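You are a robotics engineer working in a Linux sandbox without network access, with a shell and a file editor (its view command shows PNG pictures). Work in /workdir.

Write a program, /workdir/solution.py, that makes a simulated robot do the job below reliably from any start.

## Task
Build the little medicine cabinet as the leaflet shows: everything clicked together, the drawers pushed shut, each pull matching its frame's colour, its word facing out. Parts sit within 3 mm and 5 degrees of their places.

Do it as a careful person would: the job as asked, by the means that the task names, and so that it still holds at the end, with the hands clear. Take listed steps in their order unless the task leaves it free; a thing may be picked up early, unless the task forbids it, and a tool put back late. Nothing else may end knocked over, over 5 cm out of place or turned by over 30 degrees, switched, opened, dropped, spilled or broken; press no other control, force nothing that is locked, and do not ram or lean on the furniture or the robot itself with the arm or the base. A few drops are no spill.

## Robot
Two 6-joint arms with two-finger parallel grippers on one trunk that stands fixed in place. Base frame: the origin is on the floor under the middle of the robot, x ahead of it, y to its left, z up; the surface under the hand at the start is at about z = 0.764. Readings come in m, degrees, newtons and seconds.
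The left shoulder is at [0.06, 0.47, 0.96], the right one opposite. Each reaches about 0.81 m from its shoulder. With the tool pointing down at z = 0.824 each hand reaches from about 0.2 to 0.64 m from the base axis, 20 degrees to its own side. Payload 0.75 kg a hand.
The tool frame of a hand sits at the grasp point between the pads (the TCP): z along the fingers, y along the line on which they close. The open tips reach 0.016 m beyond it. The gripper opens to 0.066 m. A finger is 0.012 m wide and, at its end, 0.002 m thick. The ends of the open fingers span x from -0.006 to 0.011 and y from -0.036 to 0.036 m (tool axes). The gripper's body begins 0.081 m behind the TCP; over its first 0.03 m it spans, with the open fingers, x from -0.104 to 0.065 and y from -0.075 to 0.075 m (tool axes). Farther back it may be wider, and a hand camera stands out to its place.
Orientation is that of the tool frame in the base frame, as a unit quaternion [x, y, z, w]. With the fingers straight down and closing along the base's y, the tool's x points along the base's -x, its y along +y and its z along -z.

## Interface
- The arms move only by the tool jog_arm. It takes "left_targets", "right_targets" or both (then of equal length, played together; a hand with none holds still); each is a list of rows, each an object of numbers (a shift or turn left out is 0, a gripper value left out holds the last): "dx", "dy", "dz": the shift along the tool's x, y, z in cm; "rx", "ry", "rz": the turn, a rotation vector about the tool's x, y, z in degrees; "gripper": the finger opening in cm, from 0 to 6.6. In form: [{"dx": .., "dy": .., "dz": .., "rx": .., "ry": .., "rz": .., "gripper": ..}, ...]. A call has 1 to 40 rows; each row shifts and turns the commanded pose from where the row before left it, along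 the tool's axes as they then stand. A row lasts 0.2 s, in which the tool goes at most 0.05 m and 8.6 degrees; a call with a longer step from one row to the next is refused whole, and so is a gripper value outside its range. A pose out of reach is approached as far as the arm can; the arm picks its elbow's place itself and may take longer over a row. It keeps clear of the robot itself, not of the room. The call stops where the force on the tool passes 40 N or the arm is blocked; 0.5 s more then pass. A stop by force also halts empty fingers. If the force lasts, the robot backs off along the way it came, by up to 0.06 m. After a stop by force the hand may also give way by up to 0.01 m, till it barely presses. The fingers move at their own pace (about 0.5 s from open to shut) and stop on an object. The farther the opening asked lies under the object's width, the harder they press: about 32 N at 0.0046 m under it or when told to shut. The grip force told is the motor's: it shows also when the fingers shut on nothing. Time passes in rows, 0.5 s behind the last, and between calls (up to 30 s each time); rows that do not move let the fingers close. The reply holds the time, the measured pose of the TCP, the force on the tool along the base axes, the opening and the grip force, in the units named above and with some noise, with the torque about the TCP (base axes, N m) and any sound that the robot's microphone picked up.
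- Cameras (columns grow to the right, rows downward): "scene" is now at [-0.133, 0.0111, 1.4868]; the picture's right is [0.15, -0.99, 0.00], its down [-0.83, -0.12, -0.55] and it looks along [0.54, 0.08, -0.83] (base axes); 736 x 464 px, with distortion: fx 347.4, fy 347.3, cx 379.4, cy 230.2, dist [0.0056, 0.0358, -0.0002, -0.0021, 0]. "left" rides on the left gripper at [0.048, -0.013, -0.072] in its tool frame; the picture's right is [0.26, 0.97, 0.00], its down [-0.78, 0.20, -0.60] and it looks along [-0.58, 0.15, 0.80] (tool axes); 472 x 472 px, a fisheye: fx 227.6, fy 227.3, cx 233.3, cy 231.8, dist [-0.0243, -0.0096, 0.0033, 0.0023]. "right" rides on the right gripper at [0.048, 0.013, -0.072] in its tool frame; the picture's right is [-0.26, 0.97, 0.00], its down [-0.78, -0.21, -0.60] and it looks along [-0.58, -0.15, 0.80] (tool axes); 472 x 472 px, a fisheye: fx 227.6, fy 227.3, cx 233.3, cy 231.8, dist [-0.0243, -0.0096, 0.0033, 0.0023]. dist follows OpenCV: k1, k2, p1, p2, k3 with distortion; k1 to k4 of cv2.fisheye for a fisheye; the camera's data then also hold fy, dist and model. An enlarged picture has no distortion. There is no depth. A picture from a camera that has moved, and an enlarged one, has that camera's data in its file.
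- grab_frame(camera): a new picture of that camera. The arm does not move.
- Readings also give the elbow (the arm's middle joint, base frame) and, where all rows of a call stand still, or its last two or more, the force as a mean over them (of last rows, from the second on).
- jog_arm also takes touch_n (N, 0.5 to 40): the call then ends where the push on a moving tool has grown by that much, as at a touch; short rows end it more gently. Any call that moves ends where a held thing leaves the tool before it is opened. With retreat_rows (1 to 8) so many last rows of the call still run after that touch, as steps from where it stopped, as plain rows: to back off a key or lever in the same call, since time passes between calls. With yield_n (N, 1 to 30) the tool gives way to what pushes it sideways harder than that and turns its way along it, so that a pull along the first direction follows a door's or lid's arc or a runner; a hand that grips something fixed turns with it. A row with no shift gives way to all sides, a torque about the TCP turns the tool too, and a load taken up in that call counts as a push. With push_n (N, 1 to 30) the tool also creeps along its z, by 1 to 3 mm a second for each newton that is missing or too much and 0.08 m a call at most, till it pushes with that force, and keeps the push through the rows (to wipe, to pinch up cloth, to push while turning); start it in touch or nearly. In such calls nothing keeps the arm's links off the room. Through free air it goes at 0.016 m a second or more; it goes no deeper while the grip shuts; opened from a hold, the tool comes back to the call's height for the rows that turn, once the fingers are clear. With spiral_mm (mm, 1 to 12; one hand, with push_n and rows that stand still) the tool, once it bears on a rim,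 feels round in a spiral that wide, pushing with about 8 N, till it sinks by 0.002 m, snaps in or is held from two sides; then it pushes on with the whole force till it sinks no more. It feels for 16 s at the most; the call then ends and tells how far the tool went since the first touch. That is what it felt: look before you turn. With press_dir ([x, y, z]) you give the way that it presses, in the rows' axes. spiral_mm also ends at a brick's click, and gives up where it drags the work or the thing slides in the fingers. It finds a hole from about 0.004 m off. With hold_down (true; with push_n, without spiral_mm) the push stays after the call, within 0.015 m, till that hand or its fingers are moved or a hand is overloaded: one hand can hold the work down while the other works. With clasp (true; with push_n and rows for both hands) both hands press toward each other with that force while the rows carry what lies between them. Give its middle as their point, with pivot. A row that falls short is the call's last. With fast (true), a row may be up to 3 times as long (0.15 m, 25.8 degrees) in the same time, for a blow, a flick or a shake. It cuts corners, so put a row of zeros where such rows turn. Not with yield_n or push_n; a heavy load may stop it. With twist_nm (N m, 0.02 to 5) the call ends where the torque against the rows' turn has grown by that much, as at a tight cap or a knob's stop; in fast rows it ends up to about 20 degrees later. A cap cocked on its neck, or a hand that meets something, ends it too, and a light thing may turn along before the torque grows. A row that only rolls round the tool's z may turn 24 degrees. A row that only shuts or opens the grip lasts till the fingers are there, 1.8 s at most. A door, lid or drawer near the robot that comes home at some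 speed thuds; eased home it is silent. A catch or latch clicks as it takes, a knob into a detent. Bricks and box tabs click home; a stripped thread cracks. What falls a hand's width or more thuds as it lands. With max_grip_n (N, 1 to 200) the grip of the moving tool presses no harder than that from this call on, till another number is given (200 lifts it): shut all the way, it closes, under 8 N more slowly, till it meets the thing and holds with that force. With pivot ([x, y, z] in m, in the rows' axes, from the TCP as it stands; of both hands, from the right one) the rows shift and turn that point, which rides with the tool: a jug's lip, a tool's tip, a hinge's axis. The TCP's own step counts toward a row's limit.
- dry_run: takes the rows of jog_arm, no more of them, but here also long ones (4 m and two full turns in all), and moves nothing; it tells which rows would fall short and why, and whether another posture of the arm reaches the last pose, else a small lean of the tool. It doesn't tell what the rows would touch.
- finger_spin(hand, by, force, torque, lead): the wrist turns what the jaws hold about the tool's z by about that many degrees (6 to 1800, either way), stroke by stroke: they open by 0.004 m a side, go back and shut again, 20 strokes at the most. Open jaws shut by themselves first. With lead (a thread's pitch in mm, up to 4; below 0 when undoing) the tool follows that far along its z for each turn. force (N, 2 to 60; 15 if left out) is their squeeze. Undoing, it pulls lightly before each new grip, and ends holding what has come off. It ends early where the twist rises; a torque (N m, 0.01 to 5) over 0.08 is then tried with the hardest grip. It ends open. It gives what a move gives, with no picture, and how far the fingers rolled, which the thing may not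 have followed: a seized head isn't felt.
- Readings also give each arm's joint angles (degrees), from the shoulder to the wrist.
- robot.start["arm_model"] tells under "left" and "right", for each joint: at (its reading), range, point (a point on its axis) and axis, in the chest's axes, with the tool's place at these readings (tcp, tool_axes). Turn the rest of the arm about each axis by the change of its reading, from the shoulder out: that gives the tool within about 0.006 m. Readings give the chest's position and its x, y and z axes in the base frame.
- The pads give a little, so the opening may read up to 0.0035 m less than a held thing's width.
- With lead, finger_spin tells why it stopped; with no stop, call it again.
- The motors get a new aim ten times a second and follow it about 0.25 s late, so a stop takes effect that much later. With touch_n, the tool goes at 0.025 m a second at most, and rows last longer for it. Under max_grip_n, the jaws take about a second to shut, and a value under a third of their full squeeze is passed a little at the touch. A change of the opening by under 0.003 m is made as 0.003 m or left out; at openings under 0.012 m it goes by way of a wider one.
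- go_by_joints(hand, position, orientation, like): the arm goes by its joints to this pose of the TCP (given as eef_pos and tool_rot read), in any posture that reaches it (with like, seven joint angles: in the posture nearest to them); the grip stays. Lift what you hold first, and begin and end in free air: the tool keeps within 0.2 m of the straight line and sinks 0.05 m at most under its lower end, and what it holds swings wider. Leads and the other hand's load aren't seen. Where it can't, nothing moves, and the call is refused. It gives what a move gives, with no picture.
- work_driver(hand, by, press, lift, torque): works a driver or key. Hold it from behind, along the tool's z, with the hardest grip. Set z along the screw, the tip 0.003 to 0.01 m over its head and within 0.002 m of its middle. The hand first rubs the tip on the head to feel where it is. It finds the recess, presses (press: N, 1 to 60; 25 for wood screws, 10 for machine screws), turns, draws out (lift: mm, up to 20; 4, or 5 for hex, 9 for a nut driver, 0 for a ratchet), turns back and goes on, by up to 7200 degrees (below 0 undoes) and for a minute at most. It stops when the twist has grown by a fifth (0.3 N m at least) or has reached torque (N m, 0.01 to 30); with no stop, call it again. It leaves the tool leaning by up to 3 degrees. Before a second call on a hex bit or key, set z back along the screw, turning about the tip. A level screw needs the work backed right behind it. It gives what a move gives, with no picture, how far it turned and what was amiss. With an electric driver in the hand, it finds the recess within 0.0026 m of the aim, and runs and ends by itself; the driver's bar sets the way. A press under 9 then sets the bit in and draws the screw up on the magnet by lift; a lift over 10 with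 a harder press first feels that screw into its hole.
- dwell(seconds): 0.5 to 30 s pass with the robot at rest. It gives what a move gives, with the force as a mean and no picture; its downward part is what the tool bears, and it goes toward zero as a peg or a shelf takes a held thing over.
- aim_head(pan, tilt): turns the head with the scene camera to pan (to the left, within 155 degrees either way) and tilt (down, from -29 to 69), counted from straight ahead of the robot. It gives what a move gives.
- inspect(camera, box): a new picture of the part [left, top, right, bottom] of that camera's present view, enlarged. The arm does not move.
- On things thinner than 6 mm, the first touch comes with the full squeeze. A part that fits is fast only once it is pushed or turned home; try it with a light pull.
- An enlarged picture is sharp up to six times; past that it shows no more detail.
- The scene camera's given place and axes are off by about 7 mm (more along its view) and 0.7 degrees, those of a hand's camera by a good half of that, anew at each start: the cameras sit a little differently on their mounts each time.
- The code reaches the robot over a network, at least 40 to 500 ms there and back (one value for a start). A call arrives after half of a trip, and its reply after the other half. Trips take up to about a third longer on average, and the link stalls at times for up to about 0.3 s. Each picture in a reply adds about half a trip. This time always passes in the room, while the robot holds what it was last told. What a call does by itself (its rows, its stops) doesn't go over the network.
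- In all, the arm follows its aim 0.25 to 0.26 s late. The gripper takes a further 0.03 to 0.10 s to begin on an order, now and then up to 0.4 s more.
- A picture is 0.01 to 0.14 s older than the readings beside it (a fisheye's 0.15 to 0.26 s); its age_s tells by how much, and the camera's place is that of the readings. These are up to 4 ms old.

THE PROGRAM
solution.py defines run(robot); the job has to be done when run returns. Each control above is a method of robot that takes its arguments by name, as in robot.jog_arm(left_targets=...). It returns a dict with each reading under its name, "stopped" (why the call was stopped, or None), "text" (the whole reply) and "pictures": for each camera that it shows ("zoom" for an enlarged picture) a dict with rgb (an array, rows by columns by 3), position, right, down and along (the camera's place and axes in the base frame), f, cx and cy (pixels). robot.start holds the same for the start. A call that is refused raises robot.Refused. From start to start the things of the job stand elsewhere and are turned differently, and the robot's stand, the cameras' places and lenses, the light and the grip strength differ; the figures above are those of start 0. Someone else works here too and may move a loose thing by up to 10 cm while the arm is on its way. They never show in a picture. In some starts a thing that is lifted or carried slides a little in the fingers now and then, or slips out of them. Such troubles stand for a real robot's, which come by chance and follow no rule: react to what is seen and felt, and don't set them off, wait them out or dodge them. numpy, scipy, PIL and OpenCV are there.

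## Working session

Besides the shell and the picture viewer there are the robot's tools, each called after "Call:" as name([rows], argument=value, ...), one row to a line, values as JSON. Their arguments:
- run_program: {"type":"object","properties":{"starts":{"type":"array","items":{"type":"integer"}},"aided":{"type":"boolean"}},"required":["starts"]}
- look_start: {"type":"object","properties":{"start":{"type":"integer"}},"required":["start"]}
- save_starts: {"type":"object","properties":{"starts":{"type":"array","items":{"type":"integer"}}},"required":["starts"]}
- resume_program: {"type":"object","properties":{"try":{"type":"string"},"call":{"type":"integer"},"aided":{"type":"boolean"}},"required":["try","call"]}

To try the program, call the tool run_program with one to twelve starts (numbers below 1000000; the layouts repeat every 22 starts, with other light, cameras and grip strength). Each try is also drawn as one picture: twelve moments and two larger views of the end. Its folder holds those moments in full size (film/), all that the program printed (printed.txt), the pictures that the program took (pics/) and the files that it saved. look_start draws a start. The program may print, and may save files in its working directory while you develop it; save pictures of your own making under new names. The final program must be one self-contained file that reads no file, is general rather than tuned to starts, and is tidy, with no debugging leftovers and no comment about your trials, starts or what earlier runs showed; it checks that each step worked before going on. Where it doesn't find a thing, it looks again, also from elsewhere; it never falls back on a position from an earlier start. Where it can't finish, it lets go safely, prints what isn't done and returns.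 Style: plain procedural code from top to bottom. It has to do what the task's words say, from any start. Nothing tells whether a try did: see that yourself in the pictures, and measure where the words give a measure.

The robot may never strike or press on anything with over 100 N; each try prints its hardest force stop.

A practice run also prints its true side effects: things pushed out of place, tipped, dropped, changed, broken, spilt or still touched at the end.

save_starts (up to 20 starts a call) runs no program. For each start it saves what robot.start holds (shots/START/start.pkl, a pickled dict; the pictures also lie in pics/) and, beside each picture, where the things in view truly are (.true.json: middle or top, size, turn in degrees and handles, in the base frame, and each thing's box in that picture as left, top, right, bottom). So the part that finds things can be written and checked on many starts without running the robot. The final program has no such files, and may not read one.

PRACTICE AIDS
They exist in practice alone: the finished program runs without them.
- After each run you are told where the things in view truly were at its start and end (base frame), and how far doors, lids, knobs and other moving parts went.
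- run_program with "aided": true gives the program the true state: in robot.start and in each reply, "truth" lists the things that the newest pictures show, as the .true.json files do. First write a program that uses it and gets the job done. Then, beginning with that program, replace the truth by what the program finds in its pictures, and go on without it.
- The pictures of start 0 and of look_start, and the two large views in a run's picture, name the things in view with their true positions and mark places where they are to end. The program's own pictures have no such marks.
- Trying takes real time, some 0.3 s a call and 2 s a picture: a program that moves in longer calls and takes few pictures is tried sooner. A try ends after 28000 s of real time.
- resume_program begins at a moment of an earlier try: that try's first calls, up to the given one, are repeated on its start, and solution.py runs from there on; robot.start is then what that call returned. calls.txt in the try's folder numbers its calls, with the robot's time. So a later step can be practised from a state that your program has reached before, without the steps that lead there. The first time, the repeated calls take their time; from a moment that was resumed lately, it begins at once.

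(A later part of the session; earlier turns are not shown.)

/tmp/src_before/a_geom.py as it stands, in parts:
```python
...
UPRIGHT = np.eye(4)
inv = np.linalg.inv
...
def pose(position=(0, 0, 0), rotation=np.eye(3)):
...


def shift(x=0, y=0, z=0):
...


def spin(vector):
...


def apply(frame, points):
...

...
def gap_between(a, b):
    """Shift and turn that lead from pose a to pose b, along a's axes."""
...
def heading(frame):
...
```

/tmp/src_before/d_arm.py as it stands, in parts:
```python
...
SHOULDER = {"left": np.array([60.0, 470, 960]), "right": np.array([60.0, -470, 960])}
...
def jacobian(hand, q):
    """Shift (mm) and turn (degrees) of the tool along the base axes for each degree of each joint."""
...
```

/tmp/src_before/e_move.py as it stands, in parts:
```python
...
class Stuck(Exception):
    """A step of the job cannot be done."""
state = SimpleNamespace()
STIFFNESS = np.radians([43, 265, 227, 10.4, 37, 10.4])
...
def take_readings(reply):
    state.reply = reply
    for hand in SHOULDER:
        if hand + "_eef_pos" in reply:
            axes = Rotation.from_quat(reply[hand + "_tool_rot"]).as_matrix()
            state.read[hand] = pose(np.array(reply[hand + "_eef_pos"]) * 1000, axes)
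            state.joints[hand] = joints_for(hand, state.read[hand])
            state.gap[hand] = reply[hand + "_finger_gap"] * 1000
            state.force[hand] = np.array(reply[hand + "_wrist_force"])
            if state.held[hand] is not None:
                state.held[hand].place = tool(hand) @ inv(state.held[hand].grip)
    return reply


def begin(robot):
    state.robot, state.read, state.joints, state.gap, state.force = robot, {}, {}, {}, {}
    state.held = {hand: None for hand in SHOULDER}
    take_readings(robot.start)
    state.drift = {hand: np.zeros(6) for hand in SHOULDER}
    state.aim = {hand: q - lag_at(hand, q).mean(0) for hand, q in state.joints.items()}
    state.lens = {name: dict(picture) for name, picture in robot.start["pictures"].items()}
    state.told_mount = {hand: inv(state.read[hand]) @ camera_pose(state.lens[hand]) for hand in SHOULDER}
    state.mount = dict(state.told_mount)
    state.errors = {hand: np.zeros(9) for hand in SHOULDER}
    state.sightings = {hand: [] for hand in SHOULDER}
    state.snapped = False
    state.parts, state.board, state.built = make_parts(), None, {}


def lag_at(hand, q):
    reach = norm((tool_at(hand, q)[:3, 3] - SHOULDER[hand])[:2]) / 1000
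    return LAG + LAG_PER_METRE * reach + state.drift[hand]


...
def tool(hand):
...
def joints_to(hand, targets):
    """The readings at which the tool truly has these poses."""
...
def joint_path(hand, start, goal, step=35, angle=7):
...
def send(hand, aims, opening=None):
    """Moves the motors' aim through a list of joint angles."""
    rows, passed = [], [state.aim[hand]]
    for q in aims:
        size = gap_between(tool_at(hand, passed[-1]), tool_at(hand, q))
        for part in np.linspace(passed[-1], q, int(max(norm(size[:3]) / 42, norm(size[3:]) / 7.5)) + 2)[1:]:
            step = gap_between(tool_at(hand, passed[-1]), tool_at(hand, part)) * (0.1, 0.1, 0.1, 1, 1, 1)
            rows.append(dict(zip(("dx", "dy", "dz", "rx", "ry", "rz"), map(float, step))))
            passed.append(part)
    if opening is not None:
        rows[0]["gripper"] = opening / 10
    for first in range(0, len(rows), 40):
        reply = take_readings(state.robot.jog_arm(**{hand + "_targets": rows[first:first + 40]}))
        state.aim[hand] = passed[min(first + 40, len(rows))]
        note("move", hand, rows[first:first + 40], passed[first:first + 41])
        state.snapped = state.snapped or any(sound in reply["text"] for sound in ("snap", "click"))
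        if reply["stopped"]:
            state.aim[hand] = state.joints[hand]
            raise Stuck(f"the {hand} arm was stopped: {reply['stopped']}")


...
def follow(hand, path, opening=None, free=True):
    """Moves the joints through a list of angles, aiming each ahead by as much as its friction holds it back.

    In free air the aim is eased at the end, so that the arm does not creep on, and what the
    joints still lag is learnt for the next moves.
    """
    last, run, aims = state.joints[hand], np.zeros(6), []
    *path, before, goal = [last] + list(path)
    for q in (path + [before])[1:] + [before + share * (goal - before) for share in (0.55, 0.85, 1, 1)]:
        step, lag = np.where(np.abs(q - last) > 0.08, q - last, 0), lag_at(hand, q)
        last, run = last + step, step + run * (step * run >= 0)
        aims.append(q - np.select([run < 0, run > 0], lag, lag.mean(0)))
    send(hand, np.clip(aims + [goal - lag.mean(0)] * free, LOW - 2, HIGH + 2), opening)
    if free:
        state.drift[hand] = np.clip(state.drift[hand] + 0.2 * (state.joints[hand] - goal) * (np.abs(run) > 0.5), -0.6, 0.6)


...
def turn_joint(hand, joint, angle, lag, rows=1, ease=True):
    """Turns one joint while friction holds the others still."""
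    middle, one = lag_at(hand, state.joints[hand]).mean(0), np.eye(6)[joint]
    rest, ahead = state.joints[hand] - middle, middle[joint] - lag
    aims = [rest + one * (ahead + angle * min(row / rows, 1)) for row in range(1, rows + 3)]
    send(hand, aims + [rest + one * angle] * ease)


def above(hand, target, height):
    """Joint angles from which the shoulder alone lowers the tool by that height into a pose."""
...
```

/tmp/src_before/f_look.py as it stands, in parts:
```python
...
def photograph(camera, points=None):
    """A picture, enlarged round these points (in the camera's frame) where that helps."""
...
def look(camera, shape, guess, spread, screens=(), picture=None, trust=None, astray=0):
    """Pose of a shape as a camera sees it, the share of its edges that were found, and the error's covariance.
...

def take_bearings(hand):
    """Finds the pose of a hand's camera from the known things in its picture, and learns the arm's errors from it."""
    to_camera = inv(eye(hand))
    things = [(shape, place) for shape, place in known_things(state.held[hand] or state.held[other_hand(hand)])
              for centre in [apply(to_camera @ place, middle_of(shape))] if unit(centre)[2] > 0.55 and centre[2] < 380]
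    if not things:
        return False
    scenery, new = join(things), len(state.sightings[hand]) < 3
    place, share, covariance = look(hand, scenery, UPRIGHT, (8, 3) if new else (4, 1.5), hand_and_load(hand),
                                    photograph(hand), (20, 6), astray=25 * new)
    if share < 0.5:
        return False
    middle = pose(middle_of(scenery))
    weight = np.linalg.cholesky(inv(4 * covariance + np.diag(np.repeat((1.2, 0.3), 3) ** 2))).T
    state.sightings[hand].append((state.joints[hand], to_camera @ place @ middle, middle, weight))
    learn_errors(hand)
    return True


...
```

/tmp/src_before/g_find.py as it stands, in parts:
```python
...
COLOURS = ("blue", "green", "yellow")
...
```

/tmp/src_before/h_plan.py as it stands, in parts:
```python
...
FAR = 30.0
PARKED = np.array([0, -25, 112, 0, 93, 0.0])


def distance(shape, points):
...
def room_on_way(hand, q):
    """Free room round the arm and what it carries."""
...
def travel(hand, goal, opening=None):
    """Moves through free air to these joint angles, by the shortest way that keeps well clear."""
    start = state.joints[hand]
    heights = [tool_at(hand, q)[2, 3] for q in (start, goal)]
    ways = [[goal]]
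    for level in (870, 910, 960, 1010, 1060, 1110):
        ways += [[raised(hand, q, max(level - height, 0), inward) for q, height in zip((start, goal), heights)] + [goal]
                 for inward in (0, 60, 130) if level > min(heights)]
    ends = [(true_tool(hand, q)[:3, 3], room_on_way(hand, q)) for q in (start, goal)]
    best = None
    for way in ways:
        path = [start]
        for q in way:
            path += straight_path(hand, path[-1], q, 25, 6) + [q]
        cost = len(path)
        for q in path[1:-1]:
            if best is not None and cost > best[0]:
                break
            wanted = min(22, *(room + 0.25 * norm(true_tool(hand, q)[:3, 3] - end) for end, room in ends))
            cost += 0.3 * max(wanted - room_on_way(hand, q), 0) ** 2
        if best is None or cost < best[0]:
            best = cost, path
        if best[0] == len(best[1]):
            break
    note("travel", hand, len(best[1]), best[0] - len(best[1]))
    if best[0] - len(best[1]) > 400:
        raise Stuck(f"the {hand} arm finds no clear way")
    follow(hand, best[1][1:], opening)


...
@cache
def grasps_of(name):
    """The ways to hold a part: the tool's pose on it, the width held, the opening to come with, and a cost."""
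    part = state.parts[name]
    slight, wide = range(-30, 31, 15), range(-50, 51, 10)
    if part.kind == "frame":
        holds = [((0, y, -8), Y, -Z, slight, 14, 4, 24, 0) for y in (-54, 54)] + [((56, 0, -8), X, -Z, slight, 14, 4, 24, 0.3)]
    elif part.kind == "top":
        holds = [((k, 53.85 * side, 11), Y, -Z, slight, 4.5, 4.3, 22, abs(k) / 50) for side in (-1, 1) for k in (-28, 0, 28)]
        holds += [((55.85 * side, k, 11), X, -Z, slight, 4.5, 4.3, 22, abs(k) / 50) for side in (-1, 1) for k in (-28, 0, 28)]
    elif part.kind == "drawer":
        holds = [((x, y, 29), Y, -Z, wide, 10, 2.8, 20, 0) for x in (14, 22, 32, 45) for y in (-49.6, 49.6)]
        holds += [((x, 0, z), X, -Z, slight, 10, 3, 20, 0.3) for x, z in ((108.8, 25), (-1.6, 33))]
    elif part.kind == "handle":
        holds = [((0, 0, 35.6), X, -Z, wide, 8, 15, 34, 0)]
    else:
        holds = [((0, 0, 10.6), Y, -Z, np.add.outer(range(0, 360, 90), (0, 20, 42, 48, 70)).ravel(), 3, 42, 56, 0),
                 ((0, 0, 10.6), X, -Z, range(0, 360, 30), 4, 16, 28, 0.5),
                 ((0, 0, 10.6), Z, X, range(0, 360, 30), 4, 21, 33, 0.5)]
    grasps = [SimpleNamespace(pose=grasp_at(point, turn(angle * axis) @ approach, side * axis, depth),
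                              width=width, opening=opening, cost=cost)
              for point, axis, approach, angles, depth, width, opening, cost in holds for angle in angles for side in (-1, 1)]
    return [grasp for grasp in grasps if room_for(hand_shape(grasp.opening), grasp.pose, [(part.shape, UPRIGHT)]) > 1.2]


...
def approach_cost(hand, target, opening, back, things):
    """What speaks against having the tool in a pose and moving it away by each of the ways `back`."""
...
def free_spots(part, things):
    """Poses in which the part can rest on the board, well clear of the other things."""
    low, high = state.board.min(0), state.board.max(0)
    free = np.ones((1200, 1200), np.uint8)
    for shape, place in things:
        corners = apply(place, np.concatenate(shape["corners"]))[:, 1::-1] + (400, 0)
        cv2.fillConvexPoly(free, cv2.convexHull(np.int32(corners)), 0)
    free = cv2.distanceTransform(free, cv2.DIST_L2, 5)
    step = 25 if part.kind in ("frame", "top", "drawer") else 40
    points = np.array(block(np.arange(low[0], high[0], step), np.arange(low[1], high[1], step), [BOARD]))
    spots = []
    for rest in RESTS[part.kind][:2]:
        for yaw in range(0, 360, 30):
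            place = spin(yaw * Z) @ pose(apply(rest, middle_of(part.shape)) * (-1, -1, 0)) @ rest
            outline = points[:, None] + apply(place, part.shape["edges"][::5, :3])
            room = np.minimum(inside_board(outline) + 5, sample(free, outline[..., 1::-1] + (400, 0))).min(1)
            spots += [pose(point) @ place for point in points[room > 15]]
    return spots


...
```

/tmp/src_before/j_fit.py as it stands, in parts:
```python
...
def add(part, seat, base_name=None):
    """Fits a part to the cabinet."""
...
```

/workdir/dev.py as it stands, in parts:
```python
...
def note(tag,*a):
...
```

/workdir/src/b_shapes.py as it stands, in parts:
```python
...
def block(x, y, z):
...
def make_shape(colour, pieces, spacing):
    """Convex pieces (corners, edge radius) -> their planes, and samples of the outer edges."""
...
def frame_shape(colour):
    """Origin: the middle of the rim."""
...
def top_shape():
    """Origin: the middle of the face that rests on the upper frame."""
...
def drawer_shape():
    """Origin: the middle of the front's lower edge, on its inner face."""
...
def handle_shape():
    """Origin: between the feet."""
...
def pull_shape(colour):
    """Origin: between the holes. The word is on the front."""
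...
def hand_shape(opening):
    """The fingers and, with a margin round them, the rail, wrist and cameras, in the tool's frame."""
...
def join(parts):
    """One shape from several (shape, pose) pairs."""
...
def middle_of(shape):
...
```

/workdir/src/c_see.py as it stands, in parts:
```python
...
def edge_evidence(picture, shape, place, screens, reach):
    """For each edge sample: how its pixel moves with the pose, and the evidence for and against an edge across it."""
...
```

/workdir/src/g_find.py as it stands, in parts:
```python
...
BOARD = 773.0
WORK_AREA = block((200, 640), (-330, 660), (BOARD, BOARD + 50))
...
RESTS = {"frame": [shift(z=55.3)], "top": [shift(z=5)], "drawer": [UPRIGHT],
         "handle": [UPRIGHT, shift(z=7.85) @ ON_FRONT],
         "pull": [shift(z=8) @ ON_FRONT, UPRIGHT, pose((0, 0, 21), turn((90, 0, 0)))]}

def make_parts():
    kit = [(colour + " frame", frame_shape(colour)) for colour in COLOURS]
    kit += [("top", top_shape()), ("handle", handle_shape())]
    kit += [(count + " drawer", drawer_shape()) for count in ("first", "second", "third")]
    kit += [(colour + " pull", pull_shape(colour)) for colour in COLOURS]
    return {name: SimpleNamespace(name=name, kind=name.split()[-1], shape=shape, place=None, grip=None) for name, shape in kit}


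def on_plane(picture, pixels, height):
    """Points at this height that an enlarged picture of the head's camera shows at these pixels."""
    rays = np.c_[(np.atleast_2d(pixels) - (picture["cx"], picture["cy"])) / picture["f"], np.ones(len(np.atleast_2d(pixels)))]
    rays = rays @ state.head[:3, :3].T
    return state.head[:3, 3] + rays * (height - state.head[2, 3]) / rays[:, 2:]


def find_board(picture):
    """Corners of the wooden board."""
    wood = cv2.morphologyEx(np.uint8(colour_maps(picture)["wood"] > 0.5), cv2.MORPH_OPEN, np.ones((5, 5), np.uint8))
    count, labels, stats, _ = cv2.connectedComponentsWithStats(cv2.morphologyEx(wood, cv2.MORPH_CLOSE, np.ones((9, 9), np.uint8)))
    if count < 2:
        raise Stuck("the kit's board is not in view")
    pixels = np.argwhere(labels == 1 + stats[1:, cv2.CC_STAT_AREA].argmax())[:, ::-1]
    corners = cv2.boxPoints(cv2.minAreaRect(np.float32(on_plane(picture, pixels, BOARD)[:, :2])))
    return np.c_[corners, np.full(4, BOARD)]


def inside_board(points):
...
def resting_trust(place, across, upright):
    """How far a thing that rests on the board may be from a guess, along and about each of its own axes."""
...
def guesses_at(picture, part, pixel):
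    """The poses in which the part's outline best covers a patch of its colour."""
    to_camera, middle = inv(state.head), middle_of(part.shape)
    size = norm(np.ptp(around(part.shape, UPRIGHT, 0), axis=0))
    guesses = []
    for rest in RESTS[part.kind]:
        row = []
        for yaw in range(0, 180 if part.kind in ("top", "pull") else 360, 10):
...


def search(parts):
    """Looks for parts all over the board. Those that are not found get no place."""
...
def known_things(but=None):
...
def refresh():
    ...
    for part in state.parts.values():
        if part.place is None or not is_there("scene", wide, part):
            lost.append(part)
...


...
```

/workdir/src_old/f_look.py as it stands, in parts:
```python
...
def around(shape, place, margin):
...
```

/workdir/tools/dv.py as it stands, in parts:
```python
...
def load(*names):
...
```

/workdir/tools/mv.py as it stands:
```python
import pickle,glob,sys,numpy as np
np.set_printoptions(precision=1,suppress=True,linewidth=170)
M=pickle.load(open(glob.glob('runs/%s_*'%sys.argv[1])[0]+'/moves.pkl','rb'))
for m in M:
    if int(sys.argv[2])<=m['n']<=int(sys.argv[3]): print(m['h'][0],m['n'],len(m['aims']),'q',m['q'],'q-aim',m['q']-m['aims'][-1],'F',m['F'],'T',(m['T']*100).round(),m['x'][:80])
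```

View /workdir/out/a.png

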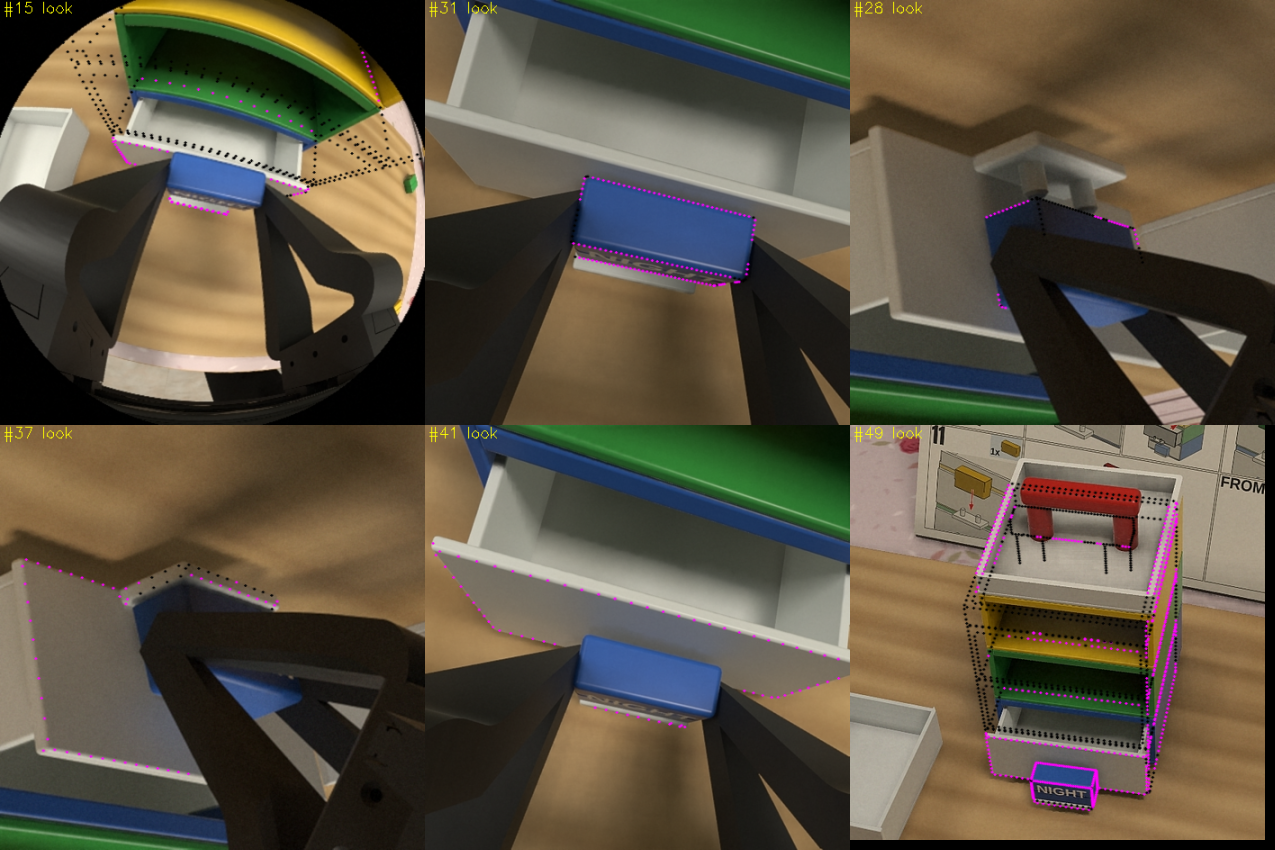

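```bash
cd /workdir && python3 - <<'E'
import pickle,glob,numpy as np
np.set_printoptions(precision=1,suppress=True,linewidth=170)
L=pickle.load(open(glob.glob('runs/027_*')[0]+'/log.pkl','rb'))
for i,r in enumerate(L[:18]):
    print(i,r['cam'],[(t['name'][:6],t['centre']) for t in r['truth'] or [] if 'blue drawer frame' in t['name']])
for run in('025','026','027'):
    M=pickle.load(open(glob.glob('runs/%s_*'%run)[0]+'/moves.pkl','rb'))
    for m in M:
        if m['h']=='left' and len(m['aims'])>14: print(run,m['n'],len(m['aims']),'q',m['q'].round(),'q-aim',m['q']-m['aims'][-1],m['x'][:60])
E
head -22 runs/027*/log.txt | grep -v there | cut -c1-200; cat runs/027*/calls.txt | sed -n 268,300p | cut -c1-100
```

```text
0 right [('blue d', [0.471, 0.222, 0.801])]
1 right [('blue d', [0.471, 0.222, 0.801])]
2 right [('blue d', [0.471, 0.222, 0.801])]
3 right [('blue d', [0.471, 0.222, 0.801])]
4 right [('blue d', [0.471, 0.222, 0.801])]
5 right [('blue d', [0.471, 0.222, 0.801])]
6 right [('blue d', [0.471, 0.222, 0.801])]
7 right [('blue d', [0.471, 0.222, 0.801])]
8 right [('blue d', [0.471, 0.222, 0.801])]
9 right [('blue d', [0.471, 0.222, 0.801])]
10 right [('blue d', [0.471, 0.222, 0.801])]
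11 right [('blue d', [0.471, 0.222, 0.801])]
12 left [('blue d', [0.471, 0.222, 0.801])]
13 left [('blue d', [0.471, 0.222, 0.801])]
14 left [('blue d', [0.471, 0.222, 0.801])]
15 left [('blue d', [0.471, 0.222, 0.801])]
16 right [('blue d', [0.471, 0.222, 0.801])]
17 right [('blue d', [0.471, 0.222, 0.801])]
025 21 15 q [-12.  11. 100.  -2.  61.  50.] q-aim [-0.   1.1  0.4 -0.  -0.1 -0.1] 
025 23 22 q [-58.  18.  88.  -2.  76. -40.] q-aim [ 0.1  1.   0.3 -0.   0.3  0.3] 
025 25 22 q [ -0. -25. 112.   0.  93.   0.] q-aim [-0.2  0.1  0.5 -0.   0.1  0.1] 
025 35 20 q [-18.  30.  84.  -2.  67. -18.] q-aim [-0.1  0.8  0.7 -0.1  0.1  0.1] 
025 45 18 q [-37.  32.  74.  -2.  76. -38.] q-aim [-0.3  1.1  0.2 -0.   0.2 -0.1] 
025 83 20 q [  0. -25. 112.  -0.  93.   1.] q-aim [ 0.2  0.1  0.7 -0.  -0.4  0.5] 
025 86 19 q [13. 28. 88. -2. 66. 13.] q-aim [-0.1  1.   0.4 -0.2 -0.   0.4] 
025 95 25 q [-26.  18.  87.  -1.  77. -28.] q-aim [-0.1  0.8  1.   0.1 -0.6 -0. ] 
025 120 19 q [ -0. -26. 112.  -0.  94.  -0.] q-aim [-0.1 -0.2  0.5 -0.1  0.3 -0.1] 
025 123 32 q [-45.  50.  52.  -1.  79.  44.] q-aim [-0.3  0.9  1.   0.3 -0.4 -0.2] 
025 133 29 q [-36.  13.  89.  -2.  80.  52.] q-aim [-0.2  0.6  1.2 -0.1 -0.6 -0.1] 
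025 149 15 q [-32.  21.  69.  -2.  92.  -3.] q-aim [-0.2  0.4  1.6  0.1 -0.5 -0.3] 
025 163 18 q [  0. -26. 112.  -0.  94.   0.] q-aim [ 0.2 -0.6  1.   0.  -0.   0.2] 
025 187 29 q [-62.  53.  43.  -1.  86.  27.] q-aim [-0.2  0.8  0.8  0.  -0.1  0.1] 
025 198 28 q [-34.  22.  70.   2.  91.  53.] q-aim [-0.   0.6  1.3  0.3 -0.7 -0.1] 
025 224 19 q [  0. -26. 112.  -0.  93.   0.] q-aim [ 0.1 -0.6  1.1  0.  -0.3  0.2] 
025 227 41 q [-73.  35.  90.  49.  55.  75.] q-aim [-0.2  0.6  0.8  0.2  0.2 -0.9] 
025 239 34 q [-70.  17. 128.  66.  44.  53.] q-aim [-0.5  0.9  0.3 -0.2  0.2 -0.3] 
026 227 41 q [-66.  35.  82.  21.  59. 101.] q-aim [-0.1  0.5  0.7  0.1  0.2 -0.6] 
026 239 37 q [-61.  16. 122.  30.  38.  92.] q-aim [-0.3  0.8  0.8  0.8 -0.2 -1.1] 
026 262 26 q [-50.  16. 127.  54.  29.  80.] q-aim [-0.3  0.3  1.2  1.3 -0.2 -1.9] 
026 265 41 q [  1. -26. 113.  -1.  93.   1.] q-aim [ 0.3 -0.9  2.   0.1 -0.5  0.5] 
027 307 41 q [ -54.   47.   71.  -47.   36. -112.] q-aim [-0.2  0.8  1.2 -0.1 -0.6  0.1] 
027 318 41 q [-56.  12. 107.  12.  46. -11.] q-aim [ 0.1  1.6  0.7  0.6 -0.7 -0.9] 
027 319 40 q [-54.  15. 131.  79.  35.  52.] q-aim [ 0.2  1.2  0.8  0.9 -0.2 -1.4] 
027 355 35 q [  0. -26. 113.  -1.  92.   1.] q-aim [ 0.5 -0.5  1.7 -0.2 -0.9  0.4] 
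  . lost []
  . plan blue pull 2 6.26 129 [('right', [424, -44, 792], [51, 35, 107, -140, 13, 148]), ('right', [371, -88, 790], [37, 31, 112, 83, 32, 55])]
  . travel right 32 0.0
  ~right blue/green/red/white/yellow #0 0.58 [18.4 15.9 -7.8  0.9 -1.1 -0.2]
  . errors right [ 1.52  0.35  0.01 -4.31 -0.69  4.51  9.49  6.14  2.92] shift [ 2.07  0.43 -1.29 -0.1   0.82 -0.11]
  ~right blue #1 1.01 [-1.   0.8 -0.8 -0.1  0.7  0.1]
  . at [ 2.01 -0.03  2.04] [ 0.47 -0.26  0.43]
  . at [-0.15 -0.35  1.4 ] [ 0.33 -0.23  0.1 ]
  . gap 41.3
  . at [0.61 1.5  0.26] [ 0.21 -0.38 -0.21]
  ~right blue #2 0.99 [ 1.5 -0.1 -2.8 -0.7 -2.6  0.3]
  . grip [-0.94 -0.24 -2.19 -1.01  2.   -0.38]
  . travel right 42 4.69
  ~right green/yellow #3 0.63 [ 29.4  -0.7 -14.2  -0.5  -2.3  -0.8]
  . errors right [ 1.69  0.33 -0.18 -4.34 -0.71  4.66 10.13  4.    0.78] shift [-1.15  0.54  0.48 -0.01  0.11 -0.1 ]
  ~right blue #4 0.94 [-0.3  0.1 -2.1 -1.3 -2.3  0.5]
268 553.8 s inspect
269 564.4 s jog_arm
270 565.2 s jog_arm
271 565.3 s grab_frame
272 566.6 s inspect
273 568.8 s jog_arm
274 571.0 s jog_arm
275 572.5 s jog_arm
276 574.5 s jog_arm
277 574.6 s inspect
278 585.1 s jog_arm
279 589.3 s jog_arm
280 589.4 s grab_frame
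281 589.7 s inspect
282 592.3 s jog_arm
283 594.1 s jog_arm
284 595.1 s jog_arm
285 598.1 s jog_arm
286 598.2 s inspect
287 609.3 s jog_arm
288 615.3 s jog_arm
289 616.1 s jog_arm
290 616.2 s grab_frame
291 617.1 s inspect
292 619.2 s jog_arm
293 621.5 s jog_arm
294 623.1 s jog_arm
295 624.6 s jog_arm
296 626.6 s jog_arm
297 626.7 s inspect
298 629.2 s jog_arm
299 629.3 s grab_frame
300 630.1 s inspect
```

```bash
cd /workdir && python3 - <<'E'
import pickle,glob,numpy as np
np.set_printoptions(precision=1,suppress=True,linewidth=170)
L=pickle.load(open(glob.glob('runs/026_*')[0]+'/log.pkl','rb'))
for i,r in list(enumerate(L))[38:]:
    print(i,r['cam'],[(t['name'][:6],t['centre'],t['yaw']) for t in r['truth'] or [] if ('blue drawer frame' in t['name'] or 'small' in t['name']) and abs(t['centre'][1]-.22)<.05])
E
grep there runs/027*/log.txt | head -3; ls runs/027*/ runs/027*/film runs/027*/pics | head -40; sed -n 262,268p runs/027*/calls.txt
```

```text
38 left [('blue d', [0.444, 0.22, 0.801], -89.0), ('small ', [0.313, 0.217, 0.806], -89.0)]
39 left [('blue d', [0.444, 0.22, 0.801], -89.0), ('small ', [0.313, 0.217, 0.806], -89.0)]
40 left [('blue d', [0.444, 0.221, 0.801], -89.0), ('small ', [0.346, 0.219, 0.8], -89.0)]
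41 scene [('blue d', [0.444, 0.221, 0.801], -89.0), ('small ', [0.43, 0.221, 0.803], -89.0)]
42 right [('blue d', [0.444, 0.221, 0.801], -89.0), ('small ', [0.43, 0.221, 0.803], -89.0)]
43 right [('blue d', [0.444, 0.221, 0.801], -89.0), ('small ', [0.43, 0.221, 0.803], -89.0)]
44 right [('blue d', [0.444, 0.221, 0.801], -89.0), ('small ', [0.43, 0.221, 0.803], -89.0)]
45 right [('blue d', [0.444, 0.221, 0.801], -89.0), ('small ', [0.43, 0.221, 0.803], -89.0)]
46 right [('blue d', [0.444, 0.221, 0.801], -89.0), ('small ', [0.43, 0.221, 0.803], -89.0)]
47 right [('blue d', [0.444, 0.221, 0.801], -89.0), ('small ', [0.43, 0.221, 0.803], -89.0)]
  . there blue frame 0.6
  . there second drawer 0.84
  . there third drawer 0.8
runs/027_start3/:
calls.txt
film
film.png
log.pkl
log.txt
moves.pkl
pics
printed.txt
saves.pkl
solution.py

runs/027_start3/film:
00_447s.png
01_472s.png
02_499s.png
03_526s.png
04_564s.png
05_595s.png
06_595s.png
07_627s.png
08_660s.png
09_696s.png
10_739s.png
11_747s.png

runs/027_start3/pics:
312_zoom.json
312_zoom.png
313_zoom.json
313_zoom.png
317_right.json
317_right.png
318_zoom.json
318_zoom.png
323_zoom.json
323_zoom.png
326_right.json
326_right.png
327_zoom.json
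262 539.3 s jog_arm
263 541.3 s jog_arm
264 543.3 s jog_arm
265 552.1 s jog_arm
266 553.3 s jog_arm
267 553.4 s inspect
268 553.8 s inspect
```

```bash
cd /workdir && python3 - <<'E'
import cv2,glob,numpy as np
fs=sorted(glob.glob('runs/027_start3/film/*.png'))[:5];ims=[cv2.imread(f) for f in fs];print(ims[0].shape)
h,w=ims[0].shape[:2]
cv2.imwrite('out/a.png',cv2.resize(np.hstack([i[int(h*.25):int(h*.72),int(w*.38):int(w*.60)] for i in ims]),None,fx=1.7,fy=1.7,interpolation=cv2.INTER_CUBIC))
E
python3 tools/mv.py 026 236 266 | cut -c1-150; grep -n "travel\|fingertip\|pushed" runs/026*/log.txt | head -20
```

```text
(400, 640, 3)
l 236 2 q [-65.3  39.   83.   21.6  53.  100.1] q-aim [-0.   1.3  0.8  0.2 -0.3 -0.3] F [ 1.1 -3.   0.5] T [12.  6.  4.] 
l 237 8 q [-65.3  35.1  81.4  20.1  58.9 102.5] q-aim [-0.1  2.1  1.1  0.5 -0.4 -0.7] F [ 1.2 -1.2 -4.9] T [-16.  -9.  -4.] 
l 239 37 q [-61.4  16.5 121.6  30.   38.1  91.8] q-aim [-0.3  0.8  0.8  0.8 -0.2 -1.1] F [-0.6  1.2 -1.6] T [-20.  -3.  -7.] 
r 240 34 q [ 56.3  30.1 100.8  50.8  26.3 -76.5] q-aim [ 0.2  1.   0.3 -0.1 -0.1 -0. ] F [ 0.  -1.  -1.1] T [0. 7. 6.] 
l 245 9 q [-60.3  17.5 120.8  32.   37.6  90.6] q-aim [-0.2  1.   0.6  0.2 -0.2 -0.6] F [ 0.2  1.6 -0.4] T [-22.   2.  -5.] 
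l 249 11 q [-60.5  17.1 121.1  32.3  37.1  90.7] q-aim [-0.2  0.9  0.6  0.2 -0.4 -0.5] F [-0.4  0.6 -1.4] T [-9.  5.  2.] 
l 253 11 q [-58.8  17.8 120.1  32.4  36.6  92.2] q-aim [-0.6  0.3  1.3  1.3 -0.5 -2. ] F [-2.8  3.5  1.1] T [10. -3. -1.] 
l 254 10 q [-55.6  19.5 117.1  30.7  36.8  97.2] q-aim [-0.4  0.4  1.1  0.6 -0.6 -1.1] F [-3.8  4.6  0.5] T [-15.  -8.  -7.] 
l 255 2 q [-55.6  19.5 117.1  30.9  36.9  96.9] q-aim [-0.4  0.5  1.1  0.9 -0.5 -1.4] F [ 0.5 -0.2  0.5] T [8. 5. 7.] 
l 256 13 q [-57.4  12.6 117.1  26.7  43.6 100.4] q-aim [-0.1  0.8  0.8  0.3 -0.4 -0.6] F [ 2.2  0.  -0.5] T [-6.  0.  0.] 
r 257 35 q [  0.1 -25.  112.3   0.2  93.   -0.1] q-aim [ 0.1  0.3  0.9  0.1 -0.1  0. ] F [ 1.  -0.4 -1.2] T [ 5. -8.  2.] 
l 258 14 q [-65.3   4.5 135.6  48.6  38.5  73.5] q-aim [-0.4  0.9  0.6  1.1 -0.2 -1.4] F [ 0.5 -2.3  0.3] T [3. 2. 6.] 
l 259 2 q [-65.3   4.6 135.6  48.3  38.6  73.7] q-aim [-0.4  1.   0.5  0.8 -0.1 -1.2] F [-0.2 -2.4 -0.9] T [14. -4.  6.] 
l 261 11 q [-64.6  10.4 136.8  56.2  33.9  64.6] q-aim [-0.6  1.3  0.4  0.8  0.1 -1.4] F [ 0.6 -1.1 -2.1] T [10. -9.  0.] 
l 262 26 q [-49.8  15.6 127.2  54.3  28.7  80.4] q-aim [-0.3  0.3  1.2  1.3 -0.2 -1.9] F [-3.2  3.1  2.2] T [12. -1.  5.] 
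l 263 8 q [-49.1  16.1 126.3  53.6  28.6  82. ] q-aim [-0.5  0.4  1.1  1.1 -0.3 -1.5] F [-3.3  2.8  1.9] T [-5.  1. -4.] 
l 264 8 q [-51.9  11.2 128.6  49.7  31.7  83.6] q-aim [-0.2  0.9  0.8  0.8 -0.2 -1.3] F [-0.5 -0.1 -1.6] T [ 9. -6.  3.] 
l 265 41 q [  0.7 -25.9 113.   -0.7  92.5   1.2] q-aim [ 0.3 -0.9  2.   0.1 -0.5  0.5] F [-3.7 -0.1 -2.1] T [ 9. 17. -1.] 
l 266 4 q [  0.7 -25.8 112.9  -0.7  92.6   1.2] q-aim [ 0.4 -0.3  1.6 -0.1 -0.7  0.6] F [ 0.2  0.9 -1.1] T [ 7. -1.  2.] 
10:  . travel left 22 0.0
22:  . travel left 33 177.61
24:  . travel right 29 0.0
99:  . fingertip left 2.75 [-49  16 125  53  29  82] [ 0.5   0.   -0.87]
100:  . travel right 29 0.0
101:  . travel left 10 0.0
108:  . pushed [-3.55  0.32 -0.15] [-3.2  3.1  2.2]
112:  . pushed [ 1.84 -0.22 -0.47] [-3.3  2.8  1.9]
118:  . travel left 25 0.0
129:  . travel right 32 0.0
139:  . travel right 43 2.52
```

View /workdir/out/a.png

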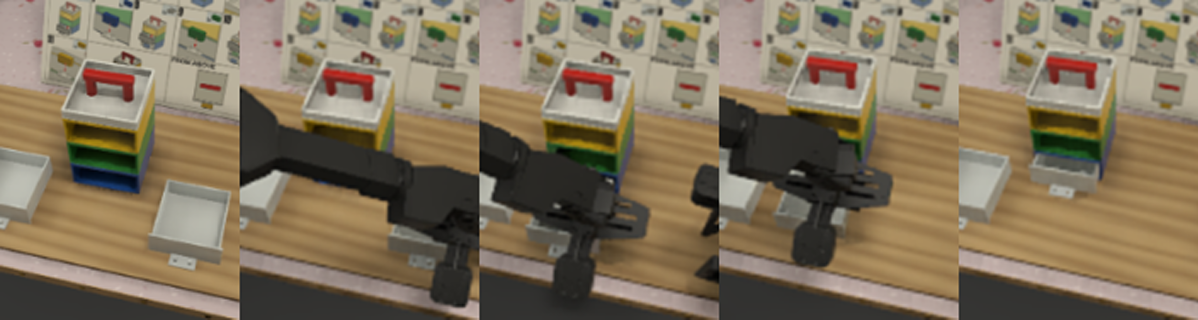

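```bash
cd /workdir
python3 - <<'E'
def sub(p,*pairs):
    s=open(p).read()
    for a,b in zip(pairs[::2],pairs[1::2]):
        assert s.count(a)==1,(p,a,s.count(a))
        s=s.replace(a,b)
    open(p,'w').write(s)
open('tools/ed.py','w').write('''def sub(p,*pairs):
    p='/workdir/'+p;s=open(p).read()
    for a,b in zip(pairs[::2],pairs[1::2]):
        assert s.count(a)==1,(p,a,s.count(a))
        s=s.replace(a,b)
    open(p,'w').write(s)
def func(p,name,new):
    import re
    p='/workdir/'+p;s=open(p).read()
    m=re.search(r'^(@cache\\n)?def '+name+r'\\(.*?(?=\\n\\n\\n|\\n*\\Z)',s,re.S|re.M);assert m,name
    s=s[:m.start()]+new.strip('\\n')+s[m.end():]
    open(p,'w').write(re.sub(r'\\n{4,}','\\n\\n\\n',s))
''')
import sys;sys.path.insert(0,'tools')
from ed import *
sub('src/e_move.py',
'''    state.drift = {hand: np.zeros(6) for hand in SHOULDER}
''','',
' + state.drift[hand]\n','\n',
'''    state.reply = reply
''','''    state.reply = reply
    state.snapped = state.snapped or "snap" in reply["text"] or "click" in reply["text"]
''',
'''        state.snapped = state.snapped or any(sound in reply["text"] for sound in ("snap", "click"))
''','',
'''    state.snapped = False
    state.parts, state.board, state.built = make_parts(), None, {}
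''','''    state.parts, state.board, state.drawers, state.ready = make_parts(), None, {}, False
    state.body = [(cabinet().shape, UPRIGHT)]
''',
'''    state.held = {hand: None for hand in SHOULDER}
''','''    state.held, state.snapped = {hand: None for hand in SHOULDER}, False
''',
'''    In free air the aim is eased at the end, so that the arm does not creep on, and what the
    joints still lag is learnt for the next moves.
''','''    In free air the aim is eased at the end, so that the arm does not creep on, and where the
    joints come to rest tells how far the motors' aim has drifted from the one reckoned here.
''',
'''        state.drift[hand] = np.clip(state.drift[hand] + 0.2 * (state.joints[hand] - goal) * (np.abs(run) > 0.5), -0.6, 0.6)
''','''        state.aim[hand] = state.aim[hand] + np.clip(0.35 * (state.joints[hand] - goal), -1, 1)
''',
'''    send(hand, aims + [rest + one * angle] * ease)
''','''    send(hand, aims + [rest + one * angle] * ease)
    if ease:
        state.aim[hand] = state.aim[hand] + 0.5 * (state.joints[hand] - middle - rest) * (1 - one)
''')
func('src/e_move.py','press','''
def press(hand, direction):
    """Pushes harder and harder along a direction till a snap is heard."""
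    start, lag = tool(hand), lag_at(hand, state.joints[hand])
    for force in np.arange(3, 40, 2):
        if state.snapped or -state.force[hand] @ direction > 34:
            break
        q = joints_to(hand, pose((tool(hand) - start)[:3, 3] @ direction * direction) @ start)
        strain = np.degrees(jacobian(hand, q)[:3].T @ direction) * force / 1000 / STIFFNESS
        play = (lag[0] - lag[1]) / 2
        aim = q - lag.mean(0) + strain + np.clip(2 * strain, -play, play)
        try:
            send(hand, joint_path(hand, state.aim[hand], aim, 4) + [aim] * 2)
        except Stuck:
            break
        note("press", force, (tool(hand) - start)[:3, 3], state.force[hand])
    send(hand, joint_path(hand, state.aim[hand], state.joints[hand] - lag.mean(0), 8))
''')
# ---- finding
func('src/g_find.py','make_parts','''
def make_parts():
    kit = [(colour + " frame", frame_shape(colour)) for colour in COLOURS]
    kit += [("top", top_shape()), ("handle", handle_shape())]
    kit += [(count + " drawer", drawer_shape()) for count in ("first", "second", "third")]
    kit += [(colour + " pull", pull_shape(colour)) for colour in COLOURS]
    return {name: SimpleNamespace(name=name, kind=name.split()[-1], shape=shape, middle=middle_of(shape), place=None,
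                                  grasps=grasps_of(name.split()[-1], shape), level=None) for name, shape in kit}


def cabinet():
    """The blue frame with all that has been fitted to it."""
    return state.parts["blue frame"]


def slot(level, out=0):
    return shift(-58 - out, 0, 50 * level - 46.5)


def drawers_in_cabinet(but=None):
    return [(drawer.shape, slot(level, drawer.out)) for level, drawer in state.drawers.items() if level != but]


def placed(things, place):
    return [(shape, place @ seat) for shape, seat in things]
''')
sub('src/g_find.py','to_camera, middle = inv(state.head), middle_of(part.shape)','to_camera, middle = inv(state.head), part.middle')
func('src/g_find.py','refresh','''
def look_for(part, shape, screens, picture=None):
    """Looks with the head's camera whether a part is near its place."""
    spread, trust = resting_trust(part.place, (5, 4), (1.5, 1)), resting_trust(part.place, (20, 20), (1.5, 1))
    place, share, _ = look("scene", shape, part.place, spread, screens + hands(), picture, trust, astray=25)
    if share > 0.68:
        part.place = place
    return share > 0.68


def check_cabinet():
    """Measures where the cabinet stands and how far its drawers are out. Returns whether it is still near its place."""
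    whole = cabinet()
    picture = photograph("scene", apply(inv(state.head), around(whole.shape, whole.place, 35)))
    if not look_for(whole, join(state.body), known_things(whole) + placed(drawers_in_cabinet(), whole.place), picture):
        return False
    whole.place = shift(*whole.place[:2, 3], BOARD) @ spin(heading(whole.place) * Z) @ RESTS["frame"][0]
    for level, drawer in sorted(state.drawers.items(), reverse=True):
        screens = known_things(whole) + hands() + placed(state.body + drawers_in_cabinet(level), whole.place)
        best = 0.55, None
        for out in (drawer.out, *range(0, 110, 12)):
            place, share, _ = look("scene", drawer.shape, whole.place @ slot(level, out), (5, 1, 1, 0.5, 1, 0.5),
                                   screens, picture, (10, 0.7, 0.7, 0.5, 1.5, 0.5))
            best = max(best, (share, -gap_between(whole.place @ slot(level), place)[0]), key=lambda fit: fit[0])
            if share > 0.8:
                break
        note("drawer", level, *best)
        if best[1] is None:
            state.parts[drawer.name], drawer.place = state.drawers.pop(level), None
        else:
            drawer.out = max(best[1], 0)
    whole.shape = join(state.body + drawers_in_cabinet())
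    return True


def refresh():
    """Checks with the head's camera that the parts are where they were, and looks for those that are not."""
    found = cabinet().place is not None and (is_held(cabinet()) or check_cabinet())
    wide, lost = photograph("scene", apply(inv(state.head), WORK_AREA)), [cabinet()] * (not found)
    for part in state.parts.values():
        if part is cabinet() or is_held(part):
            continue
        if part.place is None or not (is_there(wide, part) or look_for(part, part.shape, known_things(part))):
            lost.append(part)
    note("lost", [part.name for part in lost])
    if lost:
        search(lost)
    if not found and (cabinet().place is None or not check_cabinet()):
        raise Stuck("the blue frame is not found")
''')
func('src/g_find.py','is_there','''
def is_there(picture, part):
    """Whether a picture of the head's camera shows the part in its place, or cannot show it."""
    to_camera = inv(state.head)
    found = edge_evidence(picture, part.shape, to_camera @ part.place, placed(known_things(part), to_camera), 3)
    if found is None or found[2].sum() < 30:
        return True
    share = (found[1].max(1) > 0.2).sum() / found[2].sum()
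    note("there", part.name, share)
    return share > 0.68
''')
sub('src/f_look.py','''def take_bearings(hand):''','''def hands():
    return [(hand_shape(round(state.gap[hand])), tool(hand)) for hand in SHOULDER]


def is_held(part):
    return any(part is load for load in state.held.values())


def take_bearings(hand):''',
'''    if not things:
        return False
''','''    if sum(np.ptp(around(shape, UPRIGHT, 0), axis=0).max() for shape, _ in things) < 100:
        return False
''')
# ---- planning
sub('src/h_plan.py','''@cache
def grasps_of(name):''','''def grasps_of(kind, shape):''','''    part = state.parts[name]
''','','[(part.shape, UPRIGHT)]) > 1.2]','[(shape, UPRIGHT)]) > 1.2]',
'if part.kind == "frame":','if kind == "frame":','elif part.kind == "top":','elif kind == "top":','elif part.kind == "drawer":','elif kind == "drawer":','elif part.kind == "handle":','elif kind == "handle":',
'''    note("travel", hand, len(best[1]), best[0] - len(best[1]))''','''    note("travel", hand, len(best[1]), best[0] - len(best[1]), best[0] > len(best[1]) + 30 and [int(room_on_way(hand, q)) for q in best[1]])''',
'''    for shape, place in things:
        corners = apply(place, np.concatenate(shape["corners"]))[:, 1::-1] + (400, 0)''','''    for shape, place in things + [(ELBOW_ROOM, cabinet().place)] * (part is not cabinet()):
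        corners = apply(place, np.concatenate(shape["corners"]))[:, 1::-1] + (400, 0)''',
'''PARKED = np.array([0, -25, 112, 0, 93, 0.0])
''','''PARKED = np.array([0, -25, 112, 0, 93, 0.0])
ELBOW_ROOM = make_shape("none", [(block((-205, 60), (-70, 70), (-60, 0)), 0)], 10)
''')
func('src/h_plan.py','plan','''
def plan(part, goals):
    """The first move that brings a part to one of the goals, setting it down on the way if the grip has to change.

    A goal has a place, the way by which the part would leave it, and a cost. Returns the hand,
    the grasp, where to put the part, the goal if that is one, and the cost of all moves.
    """
    things = known_things(part)
    grasps = part.grasps + [SimpleNamespace(**{**vars(part.grasp), "pose": part.grip}) for _ in range(is_held(part))]
    holds = [(hand, grasp) for hand in SHOULDER for grasp in grasps]
    for moves in (1, 2, 3):
        if moves < 3:
            places = np.array([part.place] + [goal.place for goal in goals] + (free_spots(part, things) if moves > 1 else []))
            tools = places[:, None] @ np.array([grasp.pose for grasp in grasps])
            cost = np.hstack([strain(hand, tools) for hand in SHOULDER]) + [grasp.cost for _, grasp in holds]
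            is_goal = (np.arange(len(places)) - 1) // len(goals) == 0
            cost[is_goal] += [[goal.cost] for goal in goals]
            checked = set()
            if is_held(part):
                cost[0] = [0 if state.held[hand] is part and grasp is grasps[-1] else np.inf for hand, grasp in holds]
                checked.add((0, cost[0].argmin()))
        for _ in range(1500):
            value, choices = np.where(is_goal, 0.0, np.inf), []
            for _ in range(moves):
                onward = cost + value[:, None]
                total = cost + onward.min(0)
                choices.append((total.argmin(1), onward.argmin(0)))
                start_value, value = total[0].min(), np.r_[np.inf, np.where(is_goal, np.inf, total.min(1))[1:]]
            if start_value == np.inf:
                break
            route, here = [], 0
            for hold_from, place_for in choices[::-1]:
                hold = hold_from[here]
                route += [(here, hold), (place_for[hold], hold)]
                here = place_for[hold]
            fresh = [stop for stop in route if stop not in checked]
            if not fresh:
                note("plan", part.name, moves, start_value, len(checked), [(holds[h][0], np.int32((places[p] @ holds[h][1].pose)[:3, 3]).tolist(), np.int32(joints_to(holds[h][0], places[p] @ holds[h][1].pose)).tolist()) for p, h in route])
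                return *holds[route[0][1]], places[route[1][0]], goals[route[1][0] - 1] if moves == 1 else None, start_value + 5 * moves
            for index, hold in fresh:
                checked.add((index, hold))
                hand, grasp = holds[hold]
                target = places[index] @ grasp.pose
                way_out = goals[index - 1].way_out if is_goal[index] else 35 * Z
                back = [-30 * target[:3, 2], way_out / 2, way_out]
                cost[index, hold] += approach_cost(hand, target, grasp.opening, back, things)
    raise Stuck(f"no way found to take the {part.name} to its place")
''')
E
grep -n "plan blue" runs/027*/log.txt | cut -c1-200; cat tools/plan_test.py; cat tools/res.py; cat mk.sh
```

```text
8:  . plan blue pull 2 6.26 129 [('right', [424, -44, 792], [51, 35, 107, -140, 13, 148]), ('right', [371, -88, 790], [37, 31, 112, 83, 32, 55])]
26:  . plan blue pull 2 2.42 88 [('right', [375, -72, 793], [51, 41, 77, 2, 63, -39]), ('right', [371, -114, 796], [47, 34, 91, 4, 54, -45])]
45:  . plan blue pull 1 2.62 6 [('left', [371, -107, 788], [-54, 54, 65, -47, 34, -111]), ('left', [370, 221, 805], [-55, 20, 131, 86, 34, 43])]
import sys,time;sys.path.insert(0,'tools')
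from dv import *
g=load();exec(open('dev.py').read(),g);globals().update({k:v for k,v in g.items() if not k.startswith('__')})
def setup(n):
    T=json.load(open(f'shots/{n}/pics/000_scene.true.json'))['things']
    class R: start=pickle.load(open(f'shots/{n}/start.pkl','rb'))
    begin(R);P=state.parts;dr=[t for t in T if t['name']=='small drawer']
    for name,p in P.items():
        ts=[t for t in T if t['name'].split()[-1]==p.kind and(p.kind in('top','handle') or t['name'].split()[0]==name.split()[0])]
        if p.kind=='drawer': ts=[dr.pop()] if dr else []
        if not ts: return False
        p.place=tpose(ts[0])
    b=P['blue frame'].place[:3,3];state.board=np.array([(b[0]-30+x,b[1]+y,773) for x,y in((-170,-380),(170,-380),(170,380),(-170,380))]);return True
if __name__=='__main__':
  for n in map(int,sys.argv[1:]):
    if not setup(n): print(n,'incomplete');continue
    P=state.parts;B=P['blue frame'].place;print('layout',n)
    ORDER=[n.split()[0] for n in sorted([n for n in P if 'drawer' in n],key=lambda n:P[n].place[1,3])]
    seq=[('green frame',shift(z=50),Z),('yellow frame',shift(z=100),Z),('top',shift(z=100),Z),('handle',shift(z=102.5),Z)]
    for k,(d,c) in enumerate(zip(ORDER,COLOURS)): seq+=[(d+' drawer',shift(-58,0,-46.5+50*k),-X),(c+' pull',shift(-72,0,-43+50*k),Z)]
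    for name,seat,out in seq:
        p=P[name];goals=goals_for(p,seat)
        t=time.time()
        try:
          for i in range(4):
            h,gr,pl,done,_=plan(p,goals,known_things(p));p.place=pl
            if done: print('      short',getattr(done,'short',''),'tool z',(pl@gr.pose)[:3,2],'x',(pl@gr.pose)[:3,0],gr.pose[:3,3]);break
        except Stuck as e: print('FAIL',e)
        p.place=B@seat
        if time.time()-t>5: print('  time %.0f'%(time.time()-t))
"python3 tools/res.py RUN call -> writes blob.py for resume; no args: none"
import sys,glob,pickle,zlib,base64
if len(sys.argv)<2: open('blob.py','w').write('BLOB=None\n')
else:
    run=glob.glob(f'runs/{sys.argv[1]}_*')[0] if '_' not in sys.argv[1] else 'runs/'+sys.argv[1];S=pickle.load(open(run+'/saves.pkl','rb'));n=int(sys.argv[2])
    open('blob.py','w').write('BLOB=(%r,%d)\n'%(base64.b64encode(zlib.compress(S[n])).decode(),n));print(run,n)
#!/bin/bash
cd /workdir; cat $(ls src/*.py | grep -v z_) dev.py "$@" > solution.py; python3 -m py_compile solution.py
```

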